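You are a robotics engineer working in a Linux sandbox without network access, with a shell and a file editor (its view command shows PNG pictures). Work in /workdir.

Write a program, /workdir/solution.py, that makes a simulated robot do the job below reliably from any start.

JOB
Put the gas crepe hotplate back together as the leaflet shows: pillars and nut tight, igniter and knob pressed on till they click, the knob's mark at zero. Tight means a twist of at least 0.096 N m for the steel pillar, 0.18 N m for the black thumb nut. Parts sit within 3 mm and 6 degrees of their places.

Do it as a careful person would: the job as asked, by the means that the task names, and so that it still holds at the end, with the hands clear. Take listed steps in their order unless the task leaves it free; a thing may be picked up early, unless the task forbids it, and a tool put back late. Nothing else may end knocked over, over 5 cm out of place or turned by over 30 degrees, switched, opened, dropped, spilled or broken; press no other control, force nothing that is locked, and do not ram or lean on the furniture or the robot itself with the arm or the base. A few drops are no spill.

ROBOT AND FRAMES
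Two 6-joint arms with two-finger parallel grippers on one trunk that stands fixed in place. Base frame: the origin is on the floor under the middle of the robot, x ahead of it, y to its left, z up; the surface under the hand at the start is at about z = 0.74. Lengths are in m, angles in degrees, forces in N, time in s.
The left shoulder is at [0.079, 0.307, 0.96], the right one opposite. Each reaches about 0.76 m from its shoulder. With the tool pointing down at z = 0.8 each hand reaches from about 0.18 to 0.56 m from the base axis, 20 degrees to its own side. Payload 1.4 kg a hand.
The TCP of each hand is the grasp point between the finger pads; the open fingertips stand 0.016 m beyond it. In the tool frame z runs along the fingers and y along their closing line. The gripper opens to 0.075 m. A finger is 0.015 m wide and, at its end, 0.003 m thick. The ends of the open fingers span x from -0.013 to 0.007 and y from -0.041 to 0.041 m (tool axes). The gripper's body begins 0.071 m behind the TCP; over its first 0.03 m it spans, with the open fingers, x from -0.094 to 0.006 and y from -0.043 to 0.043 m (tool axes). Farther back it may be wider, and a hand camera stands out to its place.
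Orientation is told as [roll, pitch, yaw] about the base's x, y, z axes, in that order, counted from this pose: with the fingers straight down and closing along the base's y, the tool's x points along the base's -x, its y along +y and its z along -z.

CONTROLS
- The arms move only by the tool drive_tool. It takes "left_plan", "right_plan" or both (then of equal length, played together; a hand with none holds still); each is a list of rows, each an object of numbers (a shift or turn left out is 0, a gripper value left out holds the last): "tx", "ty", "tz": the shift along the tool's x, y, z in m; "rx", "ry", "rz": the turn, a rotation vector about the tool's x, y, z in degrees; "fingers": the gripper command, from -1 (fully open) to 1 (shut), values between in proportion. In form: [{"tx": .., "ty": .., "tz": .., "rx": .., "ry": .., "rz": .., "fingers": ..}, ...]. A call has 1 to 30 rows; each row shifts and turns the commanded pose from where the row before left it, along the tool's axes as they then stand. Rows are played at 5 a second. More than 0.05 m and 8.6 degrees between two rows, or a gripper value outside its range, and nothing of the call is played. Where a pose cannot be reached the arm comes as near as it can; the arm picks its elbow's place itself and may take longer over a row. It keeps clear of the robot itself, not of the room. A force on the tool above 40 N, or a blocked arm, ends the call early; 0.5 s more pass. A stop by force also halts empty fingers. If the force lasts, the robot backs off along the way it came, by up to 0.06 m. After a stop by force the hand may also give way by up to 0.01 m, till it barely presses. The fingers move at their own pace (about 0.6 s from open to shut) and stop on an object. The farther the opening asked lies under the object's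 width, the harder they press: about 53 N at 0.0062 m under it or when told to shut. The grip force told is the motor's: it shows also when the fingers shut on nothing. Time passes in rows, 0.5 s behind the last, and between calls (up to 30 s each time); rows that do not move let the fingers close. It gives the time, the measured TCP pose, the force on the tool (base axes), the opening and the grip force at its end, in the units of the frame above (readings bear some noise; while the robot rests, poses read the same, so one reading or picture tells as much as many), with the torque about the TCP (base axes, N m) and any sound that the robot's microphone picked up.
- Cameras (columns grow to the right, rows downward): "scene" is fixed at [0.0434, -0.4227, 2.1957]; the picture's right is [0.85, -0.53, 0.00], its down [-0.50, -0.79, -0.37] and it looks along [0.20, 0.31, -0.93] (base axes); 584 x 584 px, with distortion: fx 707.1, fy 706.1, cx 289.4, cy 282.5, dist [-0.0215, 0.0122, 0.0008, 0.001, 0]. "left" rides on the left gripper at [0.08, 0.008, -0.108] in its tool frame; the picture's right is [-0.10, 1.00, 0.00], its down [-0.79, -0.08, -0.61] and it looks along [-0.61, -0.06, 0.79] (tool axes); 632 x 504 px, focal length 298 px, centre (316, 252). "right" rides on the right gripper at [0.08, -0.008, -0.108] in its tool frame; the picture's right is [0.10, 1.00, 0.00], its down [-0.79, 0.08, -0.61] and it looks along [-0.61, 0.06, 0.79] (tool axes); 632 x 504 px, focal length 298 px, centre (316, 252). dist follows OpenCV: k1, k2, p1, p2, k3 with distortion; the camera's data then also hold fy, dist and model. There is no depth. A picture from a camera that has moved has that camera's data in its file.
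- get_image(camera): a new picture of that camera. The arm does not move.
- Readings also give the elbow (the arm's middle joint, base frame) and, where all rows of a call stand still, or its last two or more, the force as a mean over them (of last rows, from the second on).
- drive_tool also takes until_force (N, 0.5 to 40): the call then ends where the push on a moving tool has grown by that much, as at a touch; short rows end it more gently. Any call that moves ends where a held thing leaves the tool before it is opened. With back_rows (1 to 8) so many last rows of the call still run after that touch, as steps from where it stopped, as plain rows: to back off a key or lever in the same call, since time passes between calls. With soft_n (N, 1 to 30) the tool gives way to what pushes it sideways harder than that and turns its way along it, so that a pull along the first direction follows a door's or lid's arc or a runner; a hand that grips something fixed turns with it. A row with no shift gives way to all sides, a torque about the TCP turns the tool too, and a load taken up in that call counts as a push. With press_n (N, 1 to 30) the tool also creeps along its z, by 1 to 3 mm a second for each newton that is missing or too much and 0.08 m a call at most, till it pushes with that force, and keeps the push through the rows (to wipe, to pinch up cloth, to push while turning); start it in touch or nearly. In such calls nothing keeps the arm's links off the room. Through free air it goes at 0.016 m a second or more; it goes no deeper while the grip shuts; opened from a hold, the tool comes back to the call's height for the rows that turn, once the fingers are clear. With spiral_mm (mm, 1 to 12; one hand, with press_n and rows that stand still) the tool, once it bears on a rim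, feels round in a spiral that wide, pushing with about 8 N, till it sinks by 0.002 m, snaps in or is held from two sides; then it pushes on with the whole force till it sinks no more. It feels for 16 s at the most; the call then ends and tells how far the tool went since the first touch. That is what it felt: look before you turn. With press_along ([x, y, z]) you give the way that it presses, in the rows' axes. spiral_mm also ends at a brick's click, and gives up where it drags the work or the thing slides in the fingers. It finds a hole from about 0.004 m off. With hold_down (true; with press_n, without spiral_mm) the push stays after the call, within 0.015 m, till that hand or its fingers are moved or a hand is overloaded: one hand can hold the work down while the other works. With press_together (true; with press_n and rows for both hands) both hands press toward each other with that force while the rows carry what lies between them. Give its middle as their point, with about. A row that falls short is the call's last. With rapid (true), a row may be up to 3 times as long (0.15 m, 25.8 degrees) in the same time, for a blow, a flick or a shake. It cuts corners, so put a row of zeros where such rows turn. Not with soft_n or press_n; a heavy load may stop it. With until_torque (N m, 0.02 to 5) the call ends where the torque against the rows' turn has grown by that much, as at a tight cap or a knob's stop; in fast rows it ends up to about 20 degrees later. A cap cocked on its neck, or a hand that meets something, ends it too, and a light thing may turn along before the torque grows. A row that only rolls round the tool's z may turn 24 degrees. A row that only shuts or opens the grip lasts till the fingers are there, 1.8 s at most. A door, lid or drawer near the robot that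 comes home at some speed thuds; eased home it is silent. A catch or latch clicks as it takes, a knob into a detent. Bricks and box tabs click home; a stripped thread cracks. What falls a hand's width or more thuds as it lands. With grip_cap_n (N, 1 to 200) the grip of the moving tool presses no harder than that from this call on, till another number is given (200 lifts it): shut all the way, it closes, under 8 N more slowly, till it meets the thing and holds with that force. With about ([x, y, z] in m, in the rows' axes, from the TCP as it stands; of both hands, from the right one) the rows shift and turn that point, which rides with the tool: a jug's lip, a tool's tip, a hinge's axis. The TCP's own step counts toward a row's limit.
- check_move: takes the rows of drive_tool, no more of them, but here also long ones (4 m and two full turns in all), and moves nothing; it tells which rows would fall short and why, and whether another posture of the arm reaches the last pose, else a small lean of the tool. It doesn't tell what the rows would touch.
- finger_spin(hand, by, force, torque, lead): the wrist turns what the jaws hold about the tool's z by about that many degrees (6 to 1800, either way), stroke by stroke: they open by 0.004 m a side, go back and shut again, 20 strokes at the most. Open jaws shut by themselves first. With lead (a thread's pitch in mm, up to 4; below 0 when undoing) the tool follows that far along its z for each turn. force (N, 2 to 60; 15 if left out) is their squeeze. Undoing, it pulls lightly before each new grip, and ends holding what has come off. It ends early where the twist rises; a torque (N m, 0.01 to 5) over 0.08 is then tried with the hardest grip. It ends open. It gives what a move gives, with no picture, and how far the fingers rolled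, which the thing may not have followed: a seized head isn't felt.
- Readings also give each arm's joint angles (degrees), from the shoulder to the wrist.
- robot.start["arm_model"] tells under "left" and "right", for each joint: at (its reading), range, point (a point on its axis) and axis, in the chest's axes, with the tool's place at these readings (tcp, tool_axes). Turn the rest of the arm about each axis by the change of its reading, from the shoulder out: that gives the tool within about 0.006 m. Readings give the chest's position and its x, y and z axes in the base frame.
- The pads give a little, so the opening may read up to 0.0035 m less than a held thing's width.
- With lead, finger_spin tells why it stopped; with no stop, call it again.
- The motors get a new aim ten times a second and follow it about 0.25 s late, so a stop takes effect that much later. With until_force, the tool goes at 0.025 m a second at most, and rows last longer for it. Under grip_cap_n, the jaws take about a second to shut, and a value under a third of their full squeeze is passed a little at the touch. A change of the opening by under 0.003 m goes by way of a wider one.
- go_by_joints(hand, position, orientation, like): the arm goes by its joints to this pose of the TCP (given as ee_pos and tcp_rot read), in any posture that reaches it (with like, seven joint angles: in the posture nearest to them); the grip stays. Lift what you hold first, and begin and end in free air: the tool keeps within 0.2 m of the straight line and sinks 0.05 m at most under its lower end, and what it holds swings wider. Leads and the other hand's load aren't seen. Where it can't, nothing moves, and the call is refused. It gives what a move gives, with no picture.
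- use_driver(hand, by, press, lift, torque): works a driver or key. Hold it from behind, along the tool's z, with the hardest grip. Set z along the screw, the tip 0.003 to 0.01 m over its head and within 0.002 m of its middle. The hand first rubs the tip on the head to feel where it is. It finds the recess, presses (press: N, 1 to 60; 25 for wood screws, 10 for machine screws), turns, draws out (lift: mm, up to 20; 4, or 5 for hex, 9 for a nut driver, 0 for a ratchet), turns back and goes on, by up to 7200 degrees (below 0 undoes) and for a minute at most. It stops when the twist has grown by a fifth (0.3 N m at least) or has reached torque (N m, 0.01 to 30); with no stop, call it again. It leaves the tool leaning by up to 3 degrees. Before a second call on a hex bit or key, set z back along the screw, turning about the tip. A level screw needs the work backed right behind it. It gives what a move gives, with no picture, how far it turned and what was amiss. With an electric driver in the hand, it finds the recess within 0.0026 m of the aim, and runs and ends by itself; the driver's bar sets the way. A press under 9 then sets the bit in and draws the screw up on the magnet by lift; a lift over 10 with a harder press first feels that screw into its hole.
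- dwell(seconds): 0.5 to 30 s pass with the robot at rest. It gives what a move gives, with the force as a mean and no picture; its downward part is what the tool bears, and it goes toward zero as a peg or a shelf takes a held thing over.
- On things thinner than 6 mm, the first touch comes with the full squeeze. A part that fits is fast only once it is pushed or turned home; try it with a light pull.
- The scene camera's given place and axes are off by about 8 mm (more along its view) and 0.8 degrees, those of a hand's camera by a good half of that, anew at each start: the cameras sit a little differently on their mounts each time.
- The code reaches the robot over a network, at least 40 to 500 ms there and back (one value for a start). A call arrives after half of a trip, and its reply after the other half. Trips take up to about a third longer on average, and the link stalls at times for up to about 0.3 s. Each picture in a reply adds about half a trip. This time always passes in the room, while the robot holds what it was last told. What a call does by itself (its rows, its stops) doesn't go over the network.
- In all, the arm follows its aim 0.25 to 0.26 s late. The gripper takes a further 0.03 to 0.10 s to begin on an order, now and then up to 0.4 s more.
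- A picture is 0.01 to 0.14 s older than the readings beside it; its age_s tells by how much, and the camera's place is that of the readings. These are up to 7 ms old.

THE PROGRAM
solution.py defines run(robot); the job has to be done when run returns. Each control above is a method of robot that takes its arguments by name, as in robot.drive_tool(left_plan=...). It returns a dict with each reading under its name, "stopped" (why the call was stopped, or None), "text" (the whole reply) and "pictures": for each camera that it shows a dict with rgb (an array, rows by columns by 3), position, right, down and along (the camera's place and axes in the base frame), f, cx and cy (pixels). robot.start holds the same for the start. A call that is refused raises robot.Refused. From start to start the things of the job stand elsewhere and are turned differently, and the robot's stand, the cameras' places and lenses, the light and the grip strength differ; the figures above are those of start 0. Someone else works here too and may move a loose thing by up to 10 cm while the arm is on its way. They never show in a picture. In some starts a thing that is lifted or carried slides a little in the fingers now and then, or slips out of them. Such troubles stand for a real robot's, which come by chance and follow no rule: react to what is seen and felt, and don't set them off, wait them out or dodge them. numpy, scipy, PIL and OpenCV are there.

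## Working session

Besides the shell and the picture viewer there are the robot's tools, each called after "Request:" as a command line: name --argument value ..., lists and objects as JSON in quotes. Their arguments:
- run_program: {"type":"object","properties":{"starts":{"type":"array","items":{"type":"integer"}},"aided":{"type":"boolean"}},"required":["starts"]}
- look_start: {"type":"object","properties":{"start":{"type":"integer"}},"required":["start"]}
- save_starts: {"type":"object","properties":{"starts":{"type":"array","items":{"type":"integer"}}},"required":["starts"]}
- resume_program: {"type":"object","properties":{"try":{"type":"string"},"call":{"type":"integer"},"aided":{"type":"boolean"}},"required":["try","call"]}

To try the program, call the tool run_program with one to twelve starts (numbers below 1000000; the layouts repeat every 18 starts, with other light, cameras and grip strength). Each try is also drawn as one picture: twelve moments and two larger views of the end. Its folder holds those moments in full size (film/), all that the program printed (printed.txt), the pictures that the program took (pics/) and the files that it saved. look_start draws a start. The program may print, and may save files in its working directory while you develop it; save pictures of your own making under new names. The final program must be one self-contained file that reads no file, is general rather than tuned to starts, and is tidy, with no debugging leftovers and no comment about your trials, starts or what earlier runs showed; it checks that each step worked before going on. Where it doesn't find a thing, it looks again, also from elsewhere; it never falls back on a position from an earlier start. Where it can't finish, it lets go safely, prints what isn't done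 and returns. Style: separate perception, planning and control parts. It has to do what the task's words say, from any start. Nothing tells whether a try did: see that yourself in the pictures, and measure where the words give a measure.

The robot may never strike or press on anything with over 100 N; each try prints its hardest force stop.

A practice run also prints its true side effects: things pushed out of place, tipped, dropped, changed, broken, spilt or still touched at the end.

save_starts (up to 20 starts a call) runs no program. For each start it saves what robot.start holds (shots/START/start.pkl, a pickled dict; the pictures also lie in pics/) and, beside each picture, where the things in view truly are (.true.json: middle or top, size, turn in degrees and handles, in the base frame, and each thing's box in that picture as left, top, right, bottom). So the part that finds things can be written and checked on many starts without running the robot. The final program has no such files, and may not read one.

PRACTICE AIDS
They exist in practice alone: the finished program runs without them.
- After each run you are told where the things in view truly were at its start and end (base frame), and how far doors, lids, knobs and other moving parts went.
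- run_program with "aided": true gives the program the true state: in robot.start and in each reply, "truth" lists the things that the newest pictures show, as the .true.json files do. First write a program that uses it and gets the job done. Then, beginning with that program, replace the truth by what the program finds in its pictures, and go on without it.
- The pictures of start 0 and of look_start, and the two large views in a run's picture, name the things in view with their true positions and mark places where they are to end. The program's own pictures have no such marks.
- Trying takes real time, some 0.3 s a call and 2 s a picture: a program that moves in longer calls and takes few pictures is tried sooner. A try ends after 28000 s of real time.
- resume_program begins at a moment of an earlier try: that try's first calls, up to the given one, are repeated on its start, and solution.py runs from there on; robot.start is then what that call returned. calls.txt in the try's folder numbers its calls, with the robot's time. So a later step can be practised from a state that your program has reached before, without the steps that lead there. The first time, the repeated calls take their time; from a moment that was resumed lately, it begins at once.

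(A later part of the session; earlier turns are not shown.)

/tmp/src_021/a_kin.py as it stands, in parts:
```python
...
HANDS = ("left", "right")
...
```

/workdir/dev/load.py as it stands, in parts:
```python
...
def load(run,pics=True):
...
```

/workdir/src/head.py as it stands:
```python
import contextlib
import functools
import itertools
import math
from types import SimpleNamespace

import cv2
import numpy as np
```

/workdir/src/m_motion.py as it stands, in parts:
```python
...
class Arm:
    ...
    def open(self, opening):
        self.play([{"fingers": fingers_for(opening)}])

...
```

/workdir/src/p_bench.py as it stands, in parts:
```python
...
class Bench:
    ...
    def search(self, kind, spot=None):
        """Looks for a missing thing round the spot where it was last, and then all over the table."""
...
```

```bash
cd /workdir; for s in 181 183 184 185; do echo "=== $s"; d=$(ls -d runs/*_start$s | tail -1); awk '/== .*plate/{f=1} /== .*knob/{f=0} f' $d/trace.txt | grep -E "==|lookout|laid|check|!!" | sed -E 's/ +/ /g; s/\[ /[/g; s/ \]/]/g' | cut -c1-150 | head -40; done
```

```text
=== 181
582 1521s == baking plate left True cost 1.3 lean 18/18 [481. 464.1 741.7] 
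599 1558s lookout True 0.63/122 [2.8 0.8 -3.2 0.8 -0. 0.4] off [6.8 -1.8 31.8 1.4 -1.2] tru [0.9 -0.3 0.8] T1 Y-90 z128 #126
601 1563s lookout True 0.69/138 [-0.1 -0.4 -0. -0.1 -0.2 0.] off [-0.6 -0.1 14.3 0.1 -0.3] tru [1.7 -0.2 0.3] T0 Y-91 z114 #127
603 1567s lookout True 0.66/148 [-0.3 0.3 -0.3 0.1 -0.1 -0.1] off [-0.4 -0.4 5.7 -0. -0.1] tru [1.1 -0.4 -0.3] T0 Y-90 z105 #128
605 1570s lookout True 0.66/147 [0.5 0.1 0.7 -0. -0.1 -0.] off [-0.1 -0. 3.5 -0.1 -0.] tru [1.4 0. 0.5] T1 Y-90 z102 #129
608 1576s lookout True 0.66/151 [1.1 -2.2 3. -1. -0. 0.3] off [0.7 0.5 0.9 -0.2 0.] tru [1.2 -0.4 -0.1] T1 Y-90 z99 #130
608 1576s laid [0.7 0.5 0.9 -0.2 0. 0.1] 
614 1590s check True 0.83/90 [-0.1 0.7 0. 0.5 -0.1 0.4] tru [1.4 -0.5 0.] T0 Y-90 z101 #131
=== 183
847 2036s == baking plate left True cost 3.2 lean 36/36 [584.8 354. 740.7] 
866 2077s lookout True 0.63/117 [3.8 0.3 -0.1 0.2 1.3 -1.5] off [4.9 0.4 30.4 1.3 -1.3] tru [2.8 1. 2.4] T1 Y-90 z125 #152
869 2084s lookout True 0.64/128 [-0.6 1.4 -1.1 0.2 0.2 0.2] off [-1. 0.1 14.9 -0.1 0.] tru [2.5 1.1 2.9] T1 Y-88 z110 #153
872 2090s lookout True 0.63/142 [-0.5 -0.9 0.2 -0.3 -0.1 0.] off [-1.6 -0.5 4.9 0. 0.4] tru [1.9 0.6 1.9] T1 Y-89 z100 #154
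875 2096s lookout True 0.70/141 [-1. 0.4 -0.3 0.1 -0.4 -0.6] off [1.2 -1.6 3.4 -1.5 -0.1] tru [3.3 0.3 1.4] T2 Y-90 z99 #155
878 2103s lookout True 0.64/143 [3. -2.7 3.8 -1.2 0.2 -0.4] off [0.9 1. 0.7 0.8 0.3] tru [3.6 1.1 0.7] T0 Y-88 z101 #156
878 2103s laid [0.9 1. 0.7 -0.2 0.5 -0.6] 
881 2112s lookout True 0.64/136 [-1.3 2.1 -2.3 0.3 0.4 0.2] off [-0.3 1.4 4.3 -0.4 0.4] tru [2.2 0.3 2.3] T1 Y-87 z100 #157
884 2118s lookout True 0.69/142 [-0.3 0.7 -0.2 0.3 0.2 0.] off [-0.6 -0.2 3.4 -0.2 0.3] tru [3. 0.8 1.4] T1 Y-88 z100 #158
887 2125s lookout True 0.51/145 [2.1 0.5 0.6 -0.5 -0.6 0.1] off [1.2 3. -1.7 -0.8 -0.5] tru [4.5 3.8 -2.7] T1 Y-88 z100 #159
887 2125s laid [1.2 3. -1.7 0.3 -0.5 -0.1] 
890 2134s lookout True 0.65/137 [-0.9 -0.6 -1.2 0.7 0.5 -0.1] off [0.4 0.4 3.2 0.7 -1.2] tru [3.1 1.1 1.2] T1 Y-88 z100 #160
892 2137s lookout True 0.65/146 [0. 0.1 0.4 -0. -0.2 -0.] off [0.1 -0.4 2.3 0.2 0.1] tru [3.6 0.6 1.3] T1 Y-87 z100 #161
895 2144s lookout True 0.63/145 [1.7 -3.4 3.4 -1.2 -0.4 -0.] off [0.3 0.7 1.4 -0.8 0.5] tru [3.6 1.8 0.4] T1 Y-87 z100 #162
895 2144s laid [0.3 0.7 1.4 -0.3 -0.5 -0.2] 
901 2157s check True 0.74/108 [0.1 1.4 1.4 0.2 1.1 4.8] tru [3.1 0.3 1.4] T0 Y-87 z101 #163
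901 2157s !! the baking plate sits askew 
901 2157s == baking plate left True cost 1.4 lean 17/18 [548.6 27.7 843.] 
917 2187s lookout True 0.66/123 [3.3 2.3 -2.1 0.2 1.4 -2.1] off [0.9 1.3 32.1 1.3 -1.4] tru [2.7 0.9 2.1] T1 Y-89 z128 #169
920 2194s lookout True 0.69/134 [0.4 -0.2 -0. -0.1 -0.3 0.2] off [-0.1 -0.4 13.4 0.7 -0.3] tru [3.2 0.7 1.4] T1 Y-87 z110 #170
923 2200s lookout True 0.69/146 [0.2 0.8 -0.1 -0. 0.1 0.2] off [-0.9 -0.4 3.2 -0.2 -0.] tru [2.6 0.6 1.2] T1 Y-88 z100 #171
926 2206s lookout True 0.64/148 [-0.3 -0.8 0.8 -0. -0.3 -0.2] off [-0.2 -0.5 2. -0.3 0.2] tru [3.3 0.6 1.] T1 Y-88 z100 #172
929 2213s lookout True 0.57/148 [1.3 -0.3 2.3 -1.5 -0.1 0.4] off [2.1 4.1 -0.9 0.4 -0.9] tru [4.5 4.3 -0.9] T0 Y-87 z101 #173
929 2213s laid [2.1 4.1 -0.9 -0.6 -0.3 0.9] 
931 2218s lookout True 0.65/144 [0.1 -0.5 -1.2 0.8 0.6 -0.3] off [-0.2 -0. 4.3 1. -1.] tru [2.6 0.7 1.3] T1 Y-87 z100 #174
934 2224s lookout True 0.65/146 [-0.5 -0.3 -0.2 0.3 0. 0.2] off [-0.2 -1.2 2.3 0.2 0.2] tru [3.2 0.7 0.3] T1 Y-87 z100 #175
937 2230s lookout True 0.62/148 [1.4 -2.4 4. -1.2 0.5 0.3] off [1.1 0.1 0.4 -0.7 -0.3] tru [3.8 1.2 0.4] T0 Y-87 z101 #176
937 2230s laid [1.1 0.1 0.4 -0.2 0.4 0.3] 
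943 2243s check True 0.75/124 [0.4 -0.3 1.3 -0.2 0.7 4.] tru [3.2 -0.2 1.3] T0 Y-87 z101 #177
943 2243s !! the baking plate sits askew 
943 2243s == baking plate left True cost 1.4 lean 18/18 [548.8 26. 842.9] 
960 2276s lookout True 0.63/127 [1.4 2. -1.7 -0.2 1. 1.8] off [1. -0.3 32.5 -0.5 0.6] tru [2.6 0.6 1.5] T1 Y-89 z128 #183
962 2280s lookout True 0.67/135 [0.1 0.2 -0.2 0.3 -0.4 -0.3] off [0.5 0.4 13.5 -0.5 -0.7] tru [2.8 1.2 1.5] T1 Y-91 z109 #184
965 2286s lookout True 0.70/141 [0.2 0.9 -0.7 -0. -0.2 -0.1] off [0.5 0. 9.5 -0.8 0.2] tru [2.8 1.1 1.5] T1 Y-91 z106 #185
967 2289s lookout True 0.70/145 [0.4 -0.1 0.8 -0.1 -0.3 0.1] off [-0.3 -0.4 3.6 0.2 -0.4] tru [3.1 0.7 0.6] T1 Y-91 z102 #186
970 2295s lookout True 0.66/148 [0.7 -2.1 3.6 -1.1 0.5 0.1] off [1.1 1. 0.6 -0.6 -0.3] tru [3.7 1.1 0.6] T0 Y-91 z101 #187
970 2295s laid [1.1 1. 0.6 -0.2 0.4 0.4] 
972 2301s lookout True 0.62/145 [-1. 0.7 -1. 0.1 0.1 0.] off [-1.3 0.7 5.4 -0.3 -0.] tru [2.2 -0.3 3.4] T1 Y-91 z100 #188
975 2306s lookout True 0.73/145 [-0.3 1. -1.6 0.6 0.1 -0.2] off [-0.2 0.2 2.9 0.2 -0.6] tru [3.4 1.1 0.9] T1 Y-91 z100 #189
978 2313s lookout True 0.59/150 [1. -1. 2.6 -1.2 -0.1 -0.6] off [1.8 2.3 -0.9 -0.2 0.5] tru [4.2 3.5 -0.9] T0 Y-91 z101 #190
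=== 184
683 1637s == baking plate left True cost 0.9 lean 18/18 [507.7 297.3 743.1] 
703 1676s lookout True 0.63/130 [3.9 1. -3.8 0.5 1. 2.5] off [9.9 -2.4 33.9 0.5 -0.] tru [4.4 1.4 0.9] T1 Y-90 z131 #130
706 1684s lookout True 0.67/140 [-0.2 0.5 -0.9 -0.2 0. -0.1] off [-0.4 0.4 13.1 -0.1 0.] tru [4.1 1.4 0.1] T1 Y-92 z112 #131
709 1690s lookout True 0.64/147 [-0.3 -0.5 -0.3 -0. -0.1 -0.] off [-0. -0.1 8.3 -0.2 -0.2] tru [4.4 1. 0.3] T1 Y-92 z107 #132
712 1696s lookout True 0.68/149 [0.1 -0. 0.5 -0.1 -0. 0.1] off [1.1 0.7 3.5 -0.1 -0.1] tru [4.6 0.8 0.5] T1 Y-92 z102 #133
715 1703s lookout True 0.63/153 [3.3 -1.4 3.9 -1.2 0.3 0.5] off [1.4 3.3 0.2 -0.4 0.5] tru [4.1 2.4 0.2] T0 Y-91 z101 #134
715 1703s laid [1.4 3.3 0.2 -0.4 0.5 0.7] 
718 1711s lookout True 0.73/149 [-0.1 1.9 -2.4 0.7 0.3 0.7] off [-0.3 1.3 3.4 0.7 0.4] tru [3.3 1. 0.4] T1 Y-91 z100 #135
721 1718s lookout True 0.68/151 [0.3 -0.3 -0. 0.2 -0.1 -0.] off [0.1 -0.9 2.4 0.2 -0.3] tru [4.4 1.1 0.4] T1 Y-92 z99 #136
724 1724s lookout True 0.60/155 [1.8 -2.2 3.3 -1. 0.3 0.4] off [2.3 1.2 -0.3 -0.3 0.3] tru [4.9 2.4 -0.3] T0 Y-91 z101 #137
724 1724s laid [2.3 1.2 -0.3 -0.3 0.3 0.6] 
727 1733s lookout True 0.72/149 [-0.8 1.5 -3. 0.7 0.4 0.2] off [0.6 1.5 2.7 0.5 0.4] tru [4.2 1.3 0.7] T1 Y-91 z100 #138
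730 1739s lookout True 0.70/150 [-0.1 0.5 -0.1 0. -0.1 0.3] off [0.1 0.8 2.5 0.3 -0.1] tru [4.6 0.7 0.4] T1 Y-92 z100 #139
733 1746s lookout True 0.61/151 [0.9 -2.9 3.5 -0.9 -0.1 -0.2] off [1.5 1.9 0.9 -0.2 -0.3] tru [4.8 2. -0.1] T1 Y-92 z100 #140
733 1746s laid [1.5 1.9 0.9 -0.2 -0.3 0.] 
736 1754s lookout True 0.74/148 [-0.6 2.7 -2.9 0.9 0.5 0.3] off [-0.6 1.9 4.1 0.8 0.4] tru [4.1 1.5 1.1] T1 Y-92 z101 #141
738 1758s lookout True 0.69/151 [-0.2 0. 0. -0. -0. -0.] off [0.6 -0. 1.9 0. -0.2] tru [4. 1. -0.1] T1 Y-92 z100 #142
741 1765s lookout True 0.65/153 [1.2 -2.6 3.3 -0.9 -0.2 -0.2] off [1.4 1.7 0.8 -0.3 -0.4] tru [4.8 1.8 -0.2] T1 Y-91 z100 #143
741 1765s laid [1.4 1.7 0.8 -0.3 -0.4 0.] 
744 1772s !! the left arm stopped: row 1 (row 1: the arm can't take that pose from this posture; short by 0.0 m and 4.0 degrees) 
780 1871s == baking plate right True cost 0.9 lean 18/18 [488.2 -19.7 845.1] 
796 1903s lookout True 0.55/122 [6.9 0.3 -5.4 -0.6 0.2 0.9] off [8.5 2.5 33.4 -1.1 -0.3] tru [2.8 -0.1 0.4] T1 Y-91 z130 #150
799 1910s lookout True 0.58/144 [0.8 -1. -0.2 0.3 0.4 -0.1] off [1.3 -1.4 15.3 0.5 0.1] tru [4.8 -1.6 0.3] T1 Y-92 z113 #151
801 1914s lookout True 0.56/152 [-0.8 0.9 0. -0.4 -0.1 -0.2] off [-0.8 0.8 5.8 -0.3 -0.1] tru [3.7 -0.1 0.8] T1 Y-92 z104 #152
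803 1918s lookout True 0.57/149 [-0.3 0.4 -0.1 -0.1 -0.2 -0.1] off [-0.2 0.4 3.3 -0.1 -0.4] tru [4.2 -0.5 0.3] T1 Y-91 z101 #153
806 1924s lookout True 0.54/152 [1.1 1.2 3.4 0.9 -0.1 0.2] off [1. -2.7 0.4 -0.2 -0.1] tru [2.5 -0.6 0.4] T0 Y-92 z101 #154
806 1924s laid [1. -2.7 0.4 -0.2 -0.1 -0.2] 
809 1932s lookout True 0.54/149 [-0.6 -1.7 -2. -0.5 0.6 -0.3] off [0.1 -2.4 2.9 -0.5 0.8] tru [2.9 -0.2 0.9] T0 Y-92 z101 #155
811 1936s lookout True 0.59/152 [0.6 -0.9 -0.5 -0.1 -0.1 -0.1] off [-0. -0.3 1.8 -0.1 0.] tru [2.5 -0.2 0.8] T1 Y-92 z101 #156
814 1942s lookout True 0.50/152 [0.8 1.7 2.7 1. 0. 0.3] off [1.1 -2.2 0.4 -0. 0.] tru [3.6 -1.2 0.4] T0 Y-92 z101 #157
814 1942s laid [1.1 -2.2 0.4 -0. 0. -0.2] 
817 1951s lookout True 0.57/153 [-1. -1.3 -1.7 -0.7 0.7 -0.4] off [0.2 -0.9 3.4 -0.6 0.5] tru [2.9 0.4 1.4] T1 Y-92 z101 #158
819 1954s lookout True 0.55/150 [-0.2 0.2 -0.5 -0.3 -0.2 -0.1] off [-0.4 0.9 2.2 -0.3 -0.3] tru [3. -0. 1.2] T1 Y-91 z101 #159
822 1960s lookout True 0.54/152 [1.3 1.3 2.6 1. 0.1 0.2] off [1.5 -2.6 0.6 0.1 0.1] tru [4. -1.6 0.6] T0 Y-92 z101 #160
822 1960s laid [1.5 -2.6 0.6 0.1 0.1 -0.] 
825 1969s lookout True 0.55/150 [-1.1 -1.1 -1.8 -0.6 0.6 -0.3] off [-0.4 -1.1 4.2 -0.6 0.5] tru [3.3 0.2 1.2] T1 Y-92 z101 #161
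827 1972s lookout True 0.56/153 [-0.3 0.1 -0.5 -0.3 -0.2 0.] off [-0.1 0.9 1.9 -0.2 -0.2] tru [3.4 -0. 0.9] T1 Y-91 z100 #162
830 1978s lookout True 0.55/153 [0.5 2.3 3.2 0.8 -0.5 -0.1] off [-0.3 -0.4 1.1 -0.2 -0.5] tru [2. -0.4 0.1] T1 Y-92 z100 #163
830 1978s laid [-0.3 -0.4 1.1 -0.2 -0.5 -0.2] 
836 1992s check True 0.81/46 [-1.9 -0.4 1.1 0.3 -0.8 -0.] tru [0.3 0.5 1.1] T0 Y-92 z101 #164
=== 185
779 2011s == baking plate left True cost 0.9 lean 18/18 [412.8 461.4 739.6] 
816 2076s lookout True 0.65/124 [5.4 3.5 -2.8 0.1 0.8 0.7] off [8.3 2. 27. 1.2 0.5] tru [4. 2.2 -0.] T2 Y-91 z123 #117
818 2082s lookout True 0.64/137 [0.5 -0.8 -1.5 0. -0. 0.1] off [0.9 -1.3 12.6 -0.1 -0.3] tru [3.3 1.4 0.6] T1 Y-92 z110 #118
820 2086s lookout True 0.68/144 [-0.2 -0.3 -0. -0. -0.3 -0.] off [0.5 0.1 6.5 0.2 -0.3] tru [3.9 1.7 0.5] T1 Y-91 z104 #119
822 2091s lookout True 0.67/147 [0.1 0.2 0.1 -0. 0.2 0.] off [0.1 0.3 3.2 -0.2 -0.1] tru [3.6 2. 0.2] T1 Y-92 z101 #120
825 2098s lookout True 0.66/149 [1.2 -0.7 2.9 -1. 0.3 0.2] off [0.8 0.7 0.3 -0.5 0.5] tru [3.5 1.6 0.3] T0 Y-91 z101 #121
825 2098s laid [0.8 0.7 0.3 -0.5 0.5 0.3] 
835 2118s check True 0.87/89 [-2.1 -1.4 1.1 0.3 -0.3 0.1] tru [0.3 -0.8 1.1] T0 Y-91 z101 #122
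835 2118s !! the baking plate sits askew 
835 2118s == baking plate left True cost 0.9 lean 18/18 [398.2 130. 841.7] 
871 2176s lookout True 0.66/118 [8.1 2. -6.5 -0.5 -0.6 1.3] off [11.9 2.8 27. 1.3 1.4] tru [3.9 2. 1.] T2 Y-90 z122 #128
874 2185s lookout True 0.66/137 [0. -0.5 -1.8 0.1 0.2 0.3] off [-0.3 -1.5 12.4 -0. -0.1] tru [3.1 1.1 1.4] T1 Y-92 z109 #129
877 2193s lookout True 0.68/147 [-0.4 -0.2 -0.5 -0.1 -0. 0.1] off [-0.4 -0.7 6.3 -0.3 0.] tru [4.1 1.1 0.3] T1 Y-92 z104 #130
879 2197s lookout True 0.66/147 [0.1 -0.2 -0.1 -0.1 -0.3 -0.2] off [-0.1 0.3 2.4 -0. -0.3] tru [3.3 1.9 0.4] T1 Y-92 z99 #131
882 2204s lookout True 0.63/149 [0.2 -2.5 3.3 -0.2 -0.7 0.1] off [-1.9 -1.4 -0. 0.3 -0.3] tru [0.5 -0.9 -0.] T0 Y-91 z101 #132
882 2204s laid [-1.9 -1.4 -0. 0.3 -0.3 0.] 
885 2213s lookout True 0.66/148 [0.5 1.8 -1.6 0.1 1. 0.5] off [0.2 1.6 2.6 0. 1.2] tru [3.1 1.2 1.6] T1 Y-91 z100 #133
887 2217s lookout True 0.68/147 [0.3 0.7 -0.1 -0.1 0.2 0.1] off [0.4 0.3 2.5 -0.5 0.3] tru [3. 1.1 1.5] T1 Y-91 z100 #134
890 2224s lookout True 0.66/150 [1.7 -0.3 3. -1. 0.4 0.2] off [0.4 0.9 0.5 -0.5 0.5] tru [3.1 1.7 0.5] T0 Y-91 z101 #135
890 2224s laid [0.4 0.9 0.5 -0.5 0.5 0.2] 
900 2244s check True 0.91/88 [-2.2 -1.2 1. 0.3 -0.3 -0.] tru [0.2 -0.7 1.] T0 Y-91 z101 #136
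900 2244s !! the baking plate sits askew 
900 2244s == baking plate left True cost 0.9 lean 18/18 [398.2 130.1 841.6] 
937 2306s lookout True 0.61/119 [9. 2.6 -4. 0.1 1.1 1.6] off [12.2 2.2 26.7 1.2 1.2] tru [4.2 2.4 0.7] T2 Y-89 z123 #142
940 2315s lookout True 0.65/138 [0.1 -0.7 -1.6 -0.1 0.2 0.1] off [0.4 -1.2 12.7 -0.2 0.1] tru [2.9 1.5 0.7] T1 Y-92 z110 #143
943 2323s lookout True 0.66/138 [0.1 -0.2 -0.1 0. -0.1 0.1] off [1.2 0.1 7.4 0.1 -0.3] tru [3.6 0.7 0.4] T1 Y-92 z104 #144
945 2327s lookout True 0.69/147 [0.3 0.4 0.3 -0. -0. 0.] off [0.8 0.2 2.6 -0.1 0.] tru [3.3 0.9 0.6] T1 Y-92 z100 #145
948 2334s lookout True 0.66/148 [2. -0.2 2.8 -1.2 0.2 0.4] off [0.5 0.9 0.4 -0.5 0.6] tru [3.3 1.7 0.4] T0 Y-91 z101 #146
948 2334s laid [0.5 0.9 0.4 -0.5 0.6 0.4] 
958 2354s check True 0.86/90 [-2.3 -1.4 0.5 0.6 -0.4 0.1] tru [0. -0.9 0.5] T0 Y-91 z101 #147
958 2354s !! the baking plate sits askew 
958 2354s == baking plate left True cost 0.9 lean 18/18 [398. 130. 841.1] 
994 2414s lookout True 0.68/124 [6.9 1.8 -6.5 -0.3 -0.9 0.9] off [11.7 1.1 27.5 1.1 1.2] tru [4.7 2.3 0.5] T2 Y-91 z124 #153
997 2423s lookout True 0.63/141 [-0.3 -1.1 -2.2 -0.1 -0. 0.1] off [0.2 -0.5 12.4 -0.2 -0.] tru [3.6 1.2 0.4] T1 Y-92 z110 #154
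999 2427s lookout True 0.66/145 [0.1 0.6 0.2 -0. -0.1 -0.] off [-0. 0.9 6.6 -0. -0.1] tru [3.5 1.6 0.6] T1 Y-92 z104 #155
1001 2432s lookout True 0.67/143 [0.2 0.2 0.4 0.1 0.1 0.2] off [0.6 -0.1 3.7 0. -0.] tru [3.1 1.5 0.7] T1 Y-92 z101 #156
1004 2439s lookout True 0.65/150 [1.2 -0.1 2.6 -0.9 0.3 0.] off [1.3 0.1 0.4 -0.5 0.5] tru [3.9 1.9 0.4] T0 Y-91 z101 #157
1004 2439s laid [1.3 0.1 0.4 -0.5 0.5 0.2] 
1007 2448s lookout True 0.67/150 [-0.5 -0.2 -2. 0.5 0.3 0.2] off [-0.8 0.3 3.4 0.6 0.3] tru [2.8 1.7 0.4] T1 Y-91 z100 #158
1010 2455s lookout True 0.67/148 [0.1 -0.5 -0. 0.1 -0. 0.2] off [-0.1 -0.7 2.5 -0. 0.1] tru [3.5 1. 0.5] T1 Y-91 z100 #159
```

```bash
cd /workdir; cat dev/pv.py | head -30; cd dev; python3 pv.py 2 0.75 185:121,122 183:162,163; grep -n "PLATE\|HANDLE" ../src/e_parts.py
```

```text
import sys,glob,cv2,numpy as np
# pv.py cols scale run:k[:x0,y0,x1,y1] ...
cols,sc=int(sys.argv[1]),float(sys.argv[2]); ims=[]
for a in sys.argv[3:]:
    p=a.split(':'); d=sorted(glob.glob('/workdir/runs/*_start'+p[0]) if '_' not in p[0] else glob.glob('/workdir/runs/'+p[0]))[-1]
    for k in p[1].split(','):
        im=cv2.imread(d+'/dbg/%03d.jpg'%int(k))
        if len(p)>2: x0,y0,x1,y1=map(int,p[2].split(',')); im=im[2*y0:2*y1,2*x0:2*x1]
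        im=cv2.resize(im,None,fx=sc/2,fy=sc/2,interpolation=cv2.INTER_AREA); cv2.putText(im,p[0]+':'+k,(3,14),0,.5,(0,255,255),1); ims.append(im)
h=max(i.shape[0] for i in ims);w=max(i.shape[1] for i in ims)
ims=[np.pad(i,((0,h-i.shape[0]),(0,w-i.shape[1]),(0,0))) for i in ims]
while len(ims)%cols: ims.append(ims[0]*0)
cv2.imwrite('/workdir/view/a.png',np.vstack([np.hstack(ims[i:i+cols]) for i in range(0,len(ims),cols)]))
122:PLATE_RADIUS, PLATE_TOP, HANDLE_LEG = 0.1202, 0.009, 0.0217
123:HANDLES = [Pose(R=rot_z(turn)) @ Pose([0.0, 0.1218, 0.0408], rot_x(-10.5)) for turn in (0, 180)]
127:    rods = [((-0.015, 0, 0), (0.015, 0, 0))] + [((x, 0, -0.006), (x, 0, -0.03)) for x in (-HANDLE_LEG, HANDLE_LEG)]
128:    return joined([rod(eye, *handle.apply(ends), 0.0027, ANY_EDGE, 6) for handle in HANDLES for ends in rods])
132:    return lathe_outline([(PLATE_RADIUS, 0.0), (PLATE_RADIUS, PLATE_TOP)], eye, DARK_EDGE, 0.007) + handles_outline(eye)
184:PLATE = Kind("baking plate", [Drum(PLATE_RADIUS, 0.0, PLATE_TOP)]
231:         PLATE: [Pose(UP * 0.101)], KNOB: [Pose([*SPINDLE, BOX_TOP], rot_z(180))]}
```

View /workdir/view/a.png

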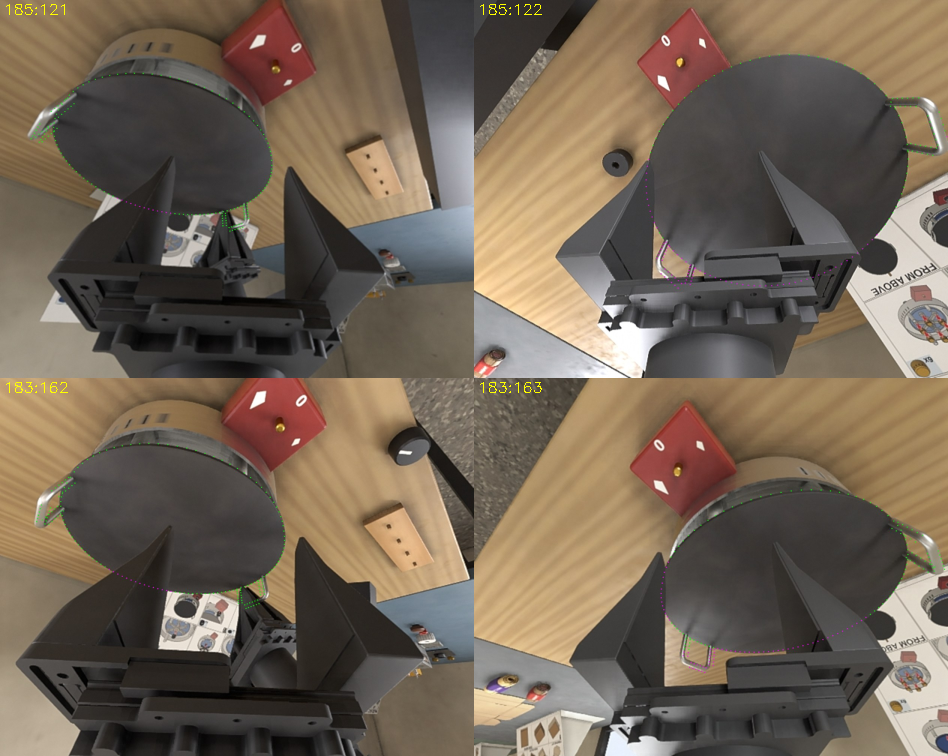

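```bash
cd /workdir/dev; python3 pv.py 2 2.0 185:121:30,20,270,170 185:121:200,0,440,150 183:163:330,100,570,250  183:163:180,20,420,170; sed -n 60,135p ../src/e_parts.py
```

```text
def hidden_by(solids, points, eye, margin=0.0):
    """Which points lie behind these solids, or within a margin beside them, seen from the eye."""
    ways = np.r_[0.0015, 0.003, np.arange(0.005, 0.13, 0.004)][:, None]
    along, gaps = points + unit(eye - points) * ways[..., None], np.minimum(0.15 * ways, margin) - 0.0004
    return np.any([(solid.distance(along) < gaps).any(0) for solid in solids], 0)


def millimetres(*pairs):
    return [(r / 1000, z / 1000) for r, z in pairs]


class Kind:
    """A kind of thing. Its frame stands in the middle of its foot, z along its axis.

    Repeat is the turn after which it looks the same, or 0 if it is round."""

    def __init__(self, name, solids, repeat=0, **facts):
        self.name, self.solids, self.repeat = name, solids, repeat
        self.radius, self.height = max(s.extent for s in solids), max(s.high for s in solids)
        self.__dict__.update(facts)


class Turned(Kind):
    """A small round part, given by its profile."""

    def __init__(self, name, profile, paint, style, face=None, extra=(), **facts):
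        self.profile, self.style, self.face = millimetres(*profile), style, face
        self.body_height = self.profile[-1][1]
        super().__init__(name, [Drum(max(r for r, _ in self.profile), 0.0, self.body_height), *extra],
                         paint=paint, level=self.body_height - 0.003, **facts)

    def outline(self, eye):
        return lathe_outline(self.profile, eye, self.style, self.radius / 5, self.face)


def shield_outline(eye):
    toward = heading(eye)
    parts = [circle(0.080, 0.0175, BLUE_EDGE, 40, toward + 75, toward + 285), circle(0.0068, 0.003, BLUE_HOLE, 12),
             circle(0.0795, 0.0175, ANY_EDGE, 20, toward - 60, toward + 60), circle(0.077, 0.0036, ANY_EDGE, 16, toward + 130, toward + 230)]
    if length(eye[:2]) > 0.08 + 0.25 * eye[2]:
        parts.append(circle(0.076, 0.0005, BLUE_EDGE, 16, toward - 45, toward + 45))
    return joined(parts)


NOZZLE_CIRCLE, HUB_RADIUS, HUB_TOP, BOSS_TOP, SPIGOT_TOP = 0.059, 0.018, 0.018, 0.012, 0.021
NOZZLES = [bearing(a) * NOZZLE_CIRCLE for a in range(0, 360, 60)]


def burner_outline(eye):
    parts = [circle(HUB_RADIUS, HUB_TOP, ANY_EDGE, 24), polygon([n[:2] * 0.115 for n in NOZZLES], HUB_TOP, DARK_EDGE, 2)]
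    for nozzle in NOZZLES:
        spoke = Pose(nozzle, rot_z(heading(nozzle)))
        seen_from = spoke.inv().apply(eye)
        parts.append(lathe_outline([(0.012, 0.0), (0.012, BOSS_TOP)], seen_from, HUE_EDGE, 0.005, ANY_EDGE).moved(spoke))
        parts.append(circle(0.0053, SPIGOT_TOP, ANY_EDGE, 6).moved(spoke))
        for y in (-0.0058, 0.0058):
            z = 0.001 if seen_from[1] / y > 1 else 0.0095
            parts.append(segment((-0.038, y, z), (-0.014, y, z), (0, y, 0), HUE_EDGE, 4).moved(spoke))
    outline = joined(parts)
    return outline.where(~hidden_by(BURNER.solids, outline.points, eye))


PLATE_RADIUS, PLATE_TOP, HANDLE_LEG = 0.1202, 0.009, 0.0217
HANDLES = [Pose(R=rot_z(turn)) @ Pose([0.0, 0.1218, 0.0408], rot_x(-10.5)) for turn in (0, 180)]


def handles_outline(eye):
    rods = [((-0.015, 0, 0), (0.015, 0, 0))] + [((x, 0, -0.006), (x, 0, -0.03)) for x in (-HANDLE_LEG, HANDLE_LEG)]
    return joined([rod(eye, *handle.apply(ends), 0.0027, ANY_EDGE, 6) for handle in HANDLES for ends in rods])


def plate_outline(eye):
    return lathe_outline([(PLATE_RADIUS, 0.0), (PLATE_RADIUS, PLATE_TOP)], eye, DARK_EDGE, 0.007) + handles_outline(eye)


BOARD_TOP = 0.012
```

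View /workdir/view/a.png

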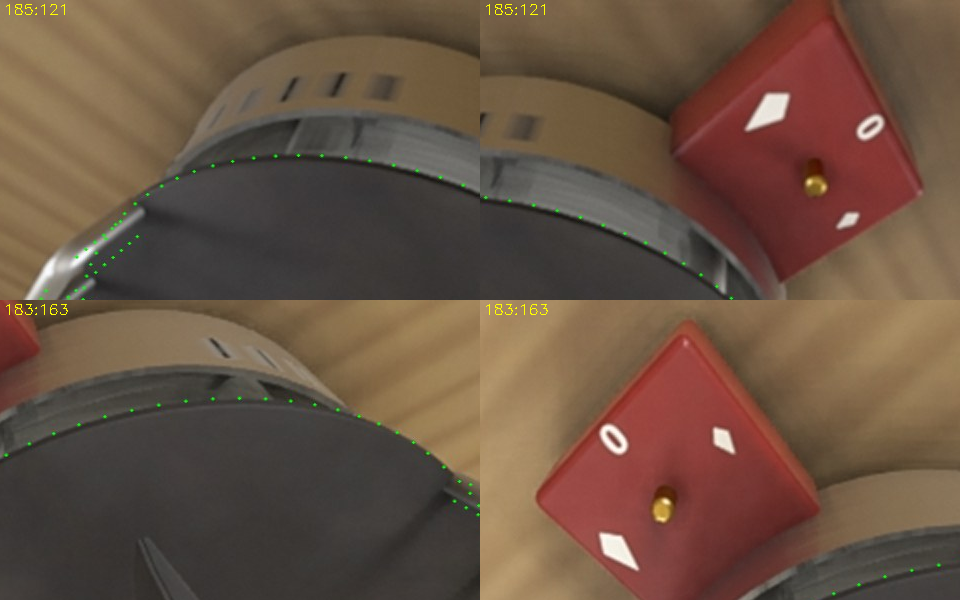

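```bash
cd /workdir/dev; cat common.py; cat z8.py; cat rec.py; cat ../src/g_track.py; sed -n 1,58p ../src/e_parts.py | grep -n "def \|^[A-Z]"; grep -n "def lathe_outline" -A28 ../src/c_shapes.py
```

```text
import sys,glob
for _f in ['head.py']+sorted(x.split('/')[-1] for x in glob.glob('/workdir/src/[a-y]_*.py')):
    exec(compile(open('/workdir/src/'+_f).read(),'/workdir/src/'+_f,'exec'))
from load import load
np.set_printoptions(precision=4,suppress=True,linewidth=170)
def views(run):
    V=[];w={'left':.075,'right':.075}
    for n,name,kw,r,t in load(run):
        for h in HANDS: w[h]=r.get(h+'_width',w[h])
        if name!='get_image' or kw['camera']=='scene': continue
        h=kw['camera']; v=View(r['pictures'][h],h,w[h]); v.n=n; v.truth=r.get('truth'); V.append(v)
    return V
def draw(v,items,s=2,box=None):
    im=cv2.resize(v.rgb.astype(np.uint8),None,fx=s,fy=s,interpolation=cv2.INTER_CUBIC)
    for uv,col in items:
        for u in np.reshape(uv,(-1,2)):
            if np.abs(u).max()<3000: cv2.circle(im,tuple(np.rint(((u+.5)*s-.5)*8).astype(int)),8,col,-1,cv2.LINE_AA,3)
    if box is not None: im=im[int(box[1]*s):int(box[3]*s),int(box[0]*s):int(box[2]*s)]
    return im
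def tile(ims,cols,path='/workdir/view/a.png'):
    h=max(i.shape[0] for i in ims);w=max(i.shape[1] for i in ims)
    ims=[np.pad(i,((0,h-i.shape[0]),(0,w-i.shape[1]),(0,0))) for i in ims]
    while len(ims)%cols: ims.append(ims[0]*0)
    cv2.imwrite(path,np.vstack([np.hstack(ims[i:i+cols]) for i in range(0,len(ims),cols)])[...,::-1])
def ortho_img(v,pose,x0,x1,y0,y1,z,res=.00025):
    """top view: rows = +x downward, cols = +y"""
    X,Y=np.meshgrid(np.arange(x0,x1,res),np.arange(y0,y1,res),indexing='ij')
    return cv2.remap(v.rgb,np.float32(v.project(pose.apply(np.stack([X,Y,0*X+z],-1)))),None,1)
def plot(curves,xr,yr,size=200):
    im=np.full((size,size,3),255,np.uint8); f=lambda x,y:np.c_[(np.array(x)-xr[0])/(xr[1]-xr[0])*size,(yr[1]-np.array(y))/(yr[1]-yr[0])*size].astype(np.int32)
    cv2.rectangle(im,(0,0),(size-1,size-1),(0,0,0))
    for x,y,c in curves: cv2.polylines(im,[f(x,y)],False,c,1,cv2.LINE_AA)
    return im
def calibrated(run,hands=('left',),count=5):
    V=views(run); C=Calibration(); first=True
    for h in hands:
        W=[v for v in V if v.hand==h][:count]; C.learn_mount(W)
        if first: C.put_body(Pose(find_red_box(W[0],C.table)+[.145,0,0]),15,6); first=False
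        for v in W: C.place_view(v); C.sight_body(v); C.solve(True)
    return C
def find_red_box(v,t): return max(red_patches(v,t),key=lambda p:-abs(p[1]))
def dbg(*a,**k): print(*[np.round(np.array(x,float),2).tolist() if isinstance(x,list) else x for x in a])
import sys,glob,pickle,numpy as np,re
np.set_printoptions(precision=1,suppress=True,linewidth=170)
def entries(run):
    with open(run+'/log.pkl','rb') as f:
        while True:
            try: yield pickle.load(f)
            except Exception: return
for run in sorted(glob.glob('/workdir/runs/0[12]*_start*')):
    try: tr=open(run+'/trace.txt').read().split('\n')
    except Exception: continue
    ns=[];on=False
    for l in tr:
        if '== ' in l: on='baking plate' in l
        if on and ' check ' in l: ns.append(int(l.split()[0]))
    if not ns: continue
    nut=None;body=None
    for n,name,kw,r,t in entries(run):
        T=r.get('truth') or []
        for x in T:
            if x['name']=='hotplate body': body=x
            if x['name']=='black thumb nut' and x['centre'][2]>.81: nut=x
        if n in ns and name=='get_image':
            P=[x for x in T if x['name']=='baking plate']
            if P and body:
                a=np.radians(body['yaw']+90); pan=np.array(body['centre'][:2])+.0205*np.array([np.cos(a),np.sin(a)])
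                print(run[14:],n,(np.array(P[0]['centre'][:2])-pan)*1000,'nut',None if nut is None else (np.array(nut['centre'][:2])-pan)*1000,'T',P[0]['tilt'],'yaw',P[0]['yaw'],body['yaw'],np.array(P[0]['foot_top_z'])*1000-740)
import pickle, time as _time, os
class Rec:
    """development wrapper: logs every call and reply; can replay the calls of an earlier try first"""
    def __init__(s,robot,replay=None,upto=0):
        s._r=robot; s.start=robot.start; s.Refused=robot.Refused; s._f=open('log.pkl','wb'); s.n=0; s.t=0; s.truth=[]; s.old=[]; s.upto=upto
        if replay:
            with open(replay,'rb') as f:
                while True:
                    try: e=pickle.load(f)
                    except Exception: break
                    if e[1]!='note' and e[0]<=upto: s.old.append(e)
            for e in s.old:
                for c in e[3]['pictures'].values(): c['rgb']=cv2.imdecode(c['rgb'],1)
            s.start=s.old[0][3]
        s._put('start',{},s.start)
    def _put(s,name,kw,r):
        s.t=r.get('time_s',s.t); s.truth=r.get('truth',s.truth)
        r=dict(r); r.pop('arm_model',None)
        r['pictures']={c:{**p,'rgb':cv2.imencode('.png',p['rgb'])[1]} for c,p in r.get('pictures',{}).items()}
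        pickle.dump((s.n,name,kw,r,_time.time()),s._f); s._f.flush()
    def note(s,**kw): s._put('note',kw,{})
    def __getattr__(s,name):
        f=getattr(s._r,name)
        def g(**kw):
            s.n+=1
            if s.n<=s.upto:
                e=s.old[s.n]; assert e[1]==name,(s.n,e[1],name)
                s._put(name,e[2],e[3])
                if 'refused' in e[3]: raise s.Refused(e[3]['refused'])
                return e[3]
            try: r=f(**kw)
            except s.Refused as e: s._put(name,kw,{'refused':str(e)}); raise
            s._put(name,kw,r); return r
        return g
# ======================================================================================
# Perception: following one part from picture to picture
# ======================================================================================

SWELL, SWELL_CHANGE, USUAL_SWELL = 0.2, 0.12, {CAP: 0.3, BURNER: -0.3}


class Track(Thing):
    """A thing with the covariance of its shift (mm) and turn (degrees), about its middle and along its own axes.

    A seventh unknown tells by how many pixels its picture is swollen, so that its size is not taken for nearness."""

    def __init__(self, kind, pose, covariance=None, swell=None):
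        super().__init__(kind, pose)
        self.covariance = np.diag([1e-4] * 6 + [SWELL ** 2]) if covariance is None else covariance
        self.swell, self.agree, self.count, self.surprise = USUAL_SWELL.get(kind, 0.05) if swell is None else swell, 0.0, 0, 0.0

    @property
    def frame(self):
        return Pose(self.middle, self.pose.R)

    @property
    def share(self):
        """How much of its outline lay on edges in the last view."""
        return self.agree / (self.count + 3)

    def at(self, pose):
        return Track(self.kind, pose, self.covariance, self.swell)

    def loosened(self, spread, pivot=None):
        """The track after a chance shift and turn, about a pivot and along its axes."""
        there = self.frame.inv() @ (pivot or Pose(self.middle))
        J = np.stack([(there @ Pose().nudged(d) @ there.inv()).minus(Pose()) / 0.01 for d in np.eye(6) * 0.01], 1) * spread
        more = np.pad(J @ J.T, (0, 1)) + np.diag([0] * 6 + [SWELL_CHANGE ** 2])
        return Track(self.kind, self.pose, self.covariance + more, self.swell)

    def fitted(self, view, others=(), reaches=(4, 3, 2), guesses=0):
        """The track after this view. For a thing that may be far off, the fit also starts from the best of so many guesses."""
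        root, frame, to_camera = np.linalg.cholesky(self.covariance), self.frame, view.camera.inv()
        from_frame, starts = frame.inv() @ self.pose, np.zeros((1, 7))

        def moved(z):
            return frame @ Pose().nudged(root[:6] @ z) @ from_frame

        def fit(start):
            sight = view, lambda eye: unhidden(self.kind.outline(eye), moved(start), eye, others), lambda z: to_camera @ moved(z)
            z, information, agree, count = fit_edges([sight], start, 0, np.ones(7), reaches, 0.9, lambda z: self.swell + root[6] @ z)
            after = Track(self.kind, moved(z), root @ np.linalg.inv(information + np.eye(7)) @ root.T, self.swell + root[6] @ z)
            after.agree, after.count, after.surprise = agree, count, length(z)
            return after

        if guesses:
            tried = np.random.default_rng(0).normal(size=(guesses, 7)) * 1.3
            eye = self.pose.inv().apply(view.camera.p)
            scores = placement_scores(view, unhidden(self.kind.outline(eye), self.pose, eye, others), [to_camera @ moved(z) for z in tried], 3)
            starts = np.r_[starts, tried[np.argsort(-scores)[:4]]]
        return max(map(fit, starts), key=lambda after: after.share - 0.01 * after.surprise ** 2)

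    def pixels_from(self, other, view):
        """How far its outline lies from that of another track in a view, at the most."""
        outline = self.kind.outline(self.pose.inv().apply(view.camera.p))
        uv, normal = edge_normals(view, outline.moved(view.camera.inv() @ self.pose))
        return np.abs(((view.project(other.pose.apply(outline.points)) - uv) * normal).sum(1)).max()

    @property
    def foot_covariance(self):
        """That of its foot's place on the level plane, in square mm."""
        lever = np.radians(np.cross(np.eye(3), -UP * self.kind.height * 500)).T
        J = self.pose.R[:2] @ np.c_[np.eye(3), lever, np.zeros(3)]
        return J @ self.covariance @ J.T
5:def corner_distance(*gaps):
13:    def __init__(self, radius, low, high, centre=(0.0, 0.0), bore=None):
18:    def distance(self, points):
27:    def __init__(self, first, second, R=np.eye(3)):
32:    def distance(self, points):
36:def lathe_outline(profile, eye, style, spacing, face=None):
42:    def arc(radius, z, first, last, edge):
```

```bash
cd /workdir/dev; sed -n 36,58p ../src/e_parts.py; cat load.py; cat > z11.py <<'EOF'
from common import *
import pickle,re
def entries(run):
    with open(run+'/log.pkl','rb') as f:
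        while True:
            try: yield pickle.load(f)
            except Exception: return
out=[]
for run in sorted(glob.glob('/workdir/runs/02[23]_start*')):
    B=pickle.load(open(run+'/found.pkl','rb')) if glob.glob(run+'/found.pkl') else None
    last=None;body=None;w={'left':.075,'right':.075};cam0=None
    tr={int(l.rsplit('#',1)[1]):l for l in open(run+'/trace.txt') if re.search(r'#\d+\s*$',l)}
    for n,name,kw,r,t in entries(run):
        for h in HANDS: w[h]=r.get(h+'_width',w[h])
        for x in r.get('truth') or []:
            if x['name']=='hotplate body': body=x
        if name=='get_image': last=(kw['camera'],r,w[kw['camera']])
        if name=='note' and kw['tag'] in('lookout','check','watch','centre') and kw['things'] and kw['things'][0][0]=='baking plate':
            P=[x for x in last[1].get('truth') or [] if x['name']=='baking plate']
            if P: out.append(dict(run=run[-3:],k=kw['k'],tag=kw['tag'],hand=last[0],pic=last[1]['pictures'][last[0]],w=last[2],camera=kw['camera'],mount=kw['mount'],est=kw['things'][0][1:],truth=P[0],body=body,line=tr.get(kw['k'],'')))
print(len(out),out[0]['truth'],out[0]['body']); pickle.dump(out,open('/tmp/plates.pkl','wb'))
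EOF
python3 z11.py
```

```text
def lathe_outline(profile, eye, style, spacing, face=None):
    """Silhouette of a convex turned shape; with a face style, also the near edge of its end face."""
    toward, away = heading(eye), length(eye[:2])
    corners = [(0.0, profile[0][1]), *profile, (0.0, profile[-1][1])]
    halves, parts = [], []

    def arc(radius, z, first, last, edge):
        count = round(math.radians(abs(last - first)) * radius / spacing)
        return circle(radius, z, edge, count, toward + first, toward + last)

    for (r0, z0), (r1, z1) in zip(corners, corners[1:]):
        cosine = (r0 * (z1 - z0) - (r0 - r1) * (eye[2] - z0)) / max((z1 - z0) * away, 1e-12)
        halves.append(math.degrees(math.acos(min(1.0, max(-1.0, cosine)))))
        if abs(cosine) < 1:
            count = round(min(math.hypot(r1 - r0, z1 - z0) / spacing, 12))
            parts += [segment(n * r0 + UP * z0, n * r1 + UP * z1, n * (z1 - z0) + UP * (r0 - r1), style, count)
                      for n in (bearing(toward - halves[-1]), bearing(toward + halves[-1]))]
    for (radius, z), below, above in zip(profile, halves, halves[1:]):
        parts += [arc(radius, z, below, above, style), arc(radius, z, -above, -below, style)]
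    if face is not None and halves[-1] == 180:
        parts.append(arc(*profile[-1], -min(halves[-2], 80), min(halves[-2], 80), face))
    return joined(parts)

import pickle,cv2,glob,numpy as np
def load(run,pics=True):
    p=sorted(glob.glob(f'/workdir/runs/{run}/log.pkl') or glob.glob(f'/workdir/runs/{run}*/log.pkl'))[0]; out=[]
    with open(p,'rb') as f:
        while True:
            try: n,name,kw,r,t=pickle.load(f)
            except Exception: break
            if pics:
                for c in r['pictures'].values(): c['rgb']=cv2.imdecode(c['rgb'],1)
            out.append((n,name,kw,r,t))
    return out
287 {'name': 'baking plate', 'centre': [0.479, 0.351, 0.762], 'size': [0.253, 0.24, 0.044], 'yaw': -83.0, 'tilt': 0, 'foot_top_z': [0.74, 0.784]} {'name': 'hotplate body', 'centre': [0.425, 0.075, 0.787], 'size': [0.232, 0.32, 0.094], 'yaw': -90.0, 'tilt': 0, 'foot_top_z': [0.74, 0.834]}
```

```bash
cd /workdir/dev; sed -n 1,135p ../src/b_vision.py
```

```text
# ======================================================================================
# Perception: pictures, outlines and edge fitting
# ======================================================================================

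def nearest_rotation(M):
    u, _, vt = np.linalg.svd(M)
    return u @ vt


def stated_mount(hand):
    """The hand camera in its tool frame, as the robot's data state it."""
    s = SIDE[hand]
    axes = np.array([[-0.0975 * s, 0.99525, 0.0], [-0.78715, -0.0771 * s, -0.612], [-0.6091, -0.0597 * s, 0.7909]])
    return Pose([0.0798, 0.00783 * s, -0.10836 + 0.00023 * s], nearest_rotation(axes.T))


MOUNT = {hand: stated_mount(hand) for hand in HANDS}

# Pictures are held as brightness, red minus blue, and red minus green. An edge style is a
# weight for each of these, and whether the weighted value must fall from inside to outside.
CHANNELS = np.array([[1 / 3, 1 / 3, 1 / 3], [1, 0, -1], [1, -1, 0]], np.float32)
ANY_EDGE = (1.0, 0.8, 0.8, 0)
HUE_EDGE = (0.25, 1.0, 1.0, 0)
BRIGHT_EDGE = (1.0, 0.0, 0.0, 1)
DARK_EDGE = (-1.0, 0.0, 0.0, 1)
BRASS_EDGE = (-0.3, 1.0, 0.0, 1)
RED_EDGE = (-0.3, 0.0, 1.0, 1)
BLUE_EDGE = (0.0, -1.0, 0.0, 1)
BLUE_HOLE = (0.0, 1.0, 0.0, 1)
GREY_EDGE = (0.0, -1.0, -0.5, 1)


class View:
    """One hand-camera picture with the joint readings at which it was taken.

    The advance is how far the camera is stated to sit ahead of its usual place, along its line of view."""

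    def __init__(self, picture, hand, opening, advance=0.0):
        self.hand, self.opening = hand, opening
        self.rgb = np.asarray(picture["rgb"], np.uint8)
        self.height, self.width = self.rgb.shape[:2]
        self.f, self.centre = float(picture["f"]), np.array([picture["cx"], picture["cy"]], float) - 0.5
        axes = nearest_rotation(np.array([picture["right"], picture["down"], picture["along"]], float).T)
        self.camera = Pose(picture["position"], axes)
        self.q = inverse(hand, self.camera @ Pose(-UP * advance) @ MOUNT[hand].inv())
        self.clear = np.ones((self.height, self.width), np.uint8)

    @functools.lru_cache(maxsize=7)
    def channels(self, width):
        """The picture's channels, blurred to suit edges that are sought within so many pixels."""
        image = cv2.transform(np.float32(self.rgb), CHANNELS)
        return cv2.GaussianBlur(image, (0, 0), 0.7 if width <= 1.5 else math.hypot(0.7, width / 3))

    def pixels(self, points):
        """Pixels of points given in the camera's axes."""
        return points[..., :2] / np.maximum(points[..., 2:], 0.01) * self.f + self.centre

    def project(self, points):
        return self.pixels((np.asarray(points, float) - self.camera.p) @ self.camera.R)

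    def rays(self, uv):
        xy = (np.asarray(uv, float) - self.centre) / self.f
        return np.concatenate([xy, np.ones_like(xy[..., :1])], -1) @ self.camera.R.T

    def on_level(self, uv, z):
        """Where the rays through these pixels meet the level plane at height z."""
        d = self.rays(uv)
        return self.camera.p + d * ((z - self.camera.p[2]) / np.minimum(d[..., 2:], -1e-3))

    def shows(self, uv):
        u, v = np.rint(uv[..., 0]).astype(int), np.rint(uv[..., 1]).astype(int)
        inside = (u > 1) & (v > 1) & (u < self.width - 2) & (v < self.height - 2)
        return inside & (self.clear[np.clip(v, 0, self.height - 1), np.clip(u, 0, self.width - 1)] > 0)

    def sample(self, uv, width=1):
        flat = np.ascontiguousarray(uv, np.float32).reshape(-1, 2)
        count = len(flat)
        flat = np.pad(flat, ((0, -count % 1024 if count else 1024), (0, 0))).reshape(-1, 1024, 2)
        values = cv2.remap(self.channels(max(width, 1.5)), flat, None, cv2.INTER_LINEAR, borderMode=cv2.BORDER_REPLICATE)
        return values.reshape(-1, 3)[:count].reshape(*uv.shape[:-1], 3)

    def cover(self, points, margin=2):
        """Marks the hull of these points (camera axes) as hidden."""
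        hull = cv2.convexHull(np.rint(np.clip(self.pixels(points), -3000, 3000)).astype(np.int32))
        cv2.fillConvexPoly(self.clear, hull, 0)
        cv2.polylines(self.clear, [hull], True, 0, 2 * margin + 1)


class Outline:
    """Edge samples of a shape: points, tangents, outward directions and edge styles."""

    def __init__(self, points, tangents, outward, style):
        self.points = np.asarray(points, float).reshape(-1, 3)
        self.tangents = np.broadcast_to(tangents, self.points.shape)
        self.outward = np.broadcast_to(outward, self.points.shape)
        self.style = np.broadcast_to(np.asarray(style, np.float32), (len(self.points), 4))

    def __add__(self, other):
        return Outline(*(np.concatenate(pair) for pair in zip(self.fields(), other.fields())))

    def __len__(self):
        return len(self.points)

    def fields(self):
        return self.points, self.tangents, self.outward, self.style

    def where(self, keep):
        return Outline(*(field[keep] for field in self.fields()))

    def moved(self, pose):
        return Outline(pose.apply(self.points), self.tangents @ pose.R.T, self.outward @ pose.R.T, self.style)


def joined(outlines):
    return Outline(*(np.concatenate(fields) for fields in zip(*(o.fields() for o in outlines))))


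def circle(radius, z, style, count, start=0.0, end=360.0, centre=(0.0, 0.0)):
    a = np.radians(start + (end - start) * (np.arange(count) + 0.5) / count)
    radial = np.stack([np.cos(a), np.sin(a), 0 * a], 1)
    return Outline(radial * radius + [centre[0], centre[1], z], np.cross(UP, radial), radial, style)


def segment(a, b, outward, style, count):
    a, b = np.asarray(a, float), np.asarray(b, float)
    t = (np.arange(count)[:, None] + 0.5) / count
    return Outline(a + (b - a) * t, unit(b - a), outward, style)


def polygon(corners, z, style, count):
    """A level polygon, its corners listed counter-clockwise."""
    corners = np.c_[corners, np.full(len(corners), z)]
    return joined([segment(a, b, np.cross(b - a, UP), style, count)
                   for a, b in zip(corners, np.roll(corners, -1, 0))])
```

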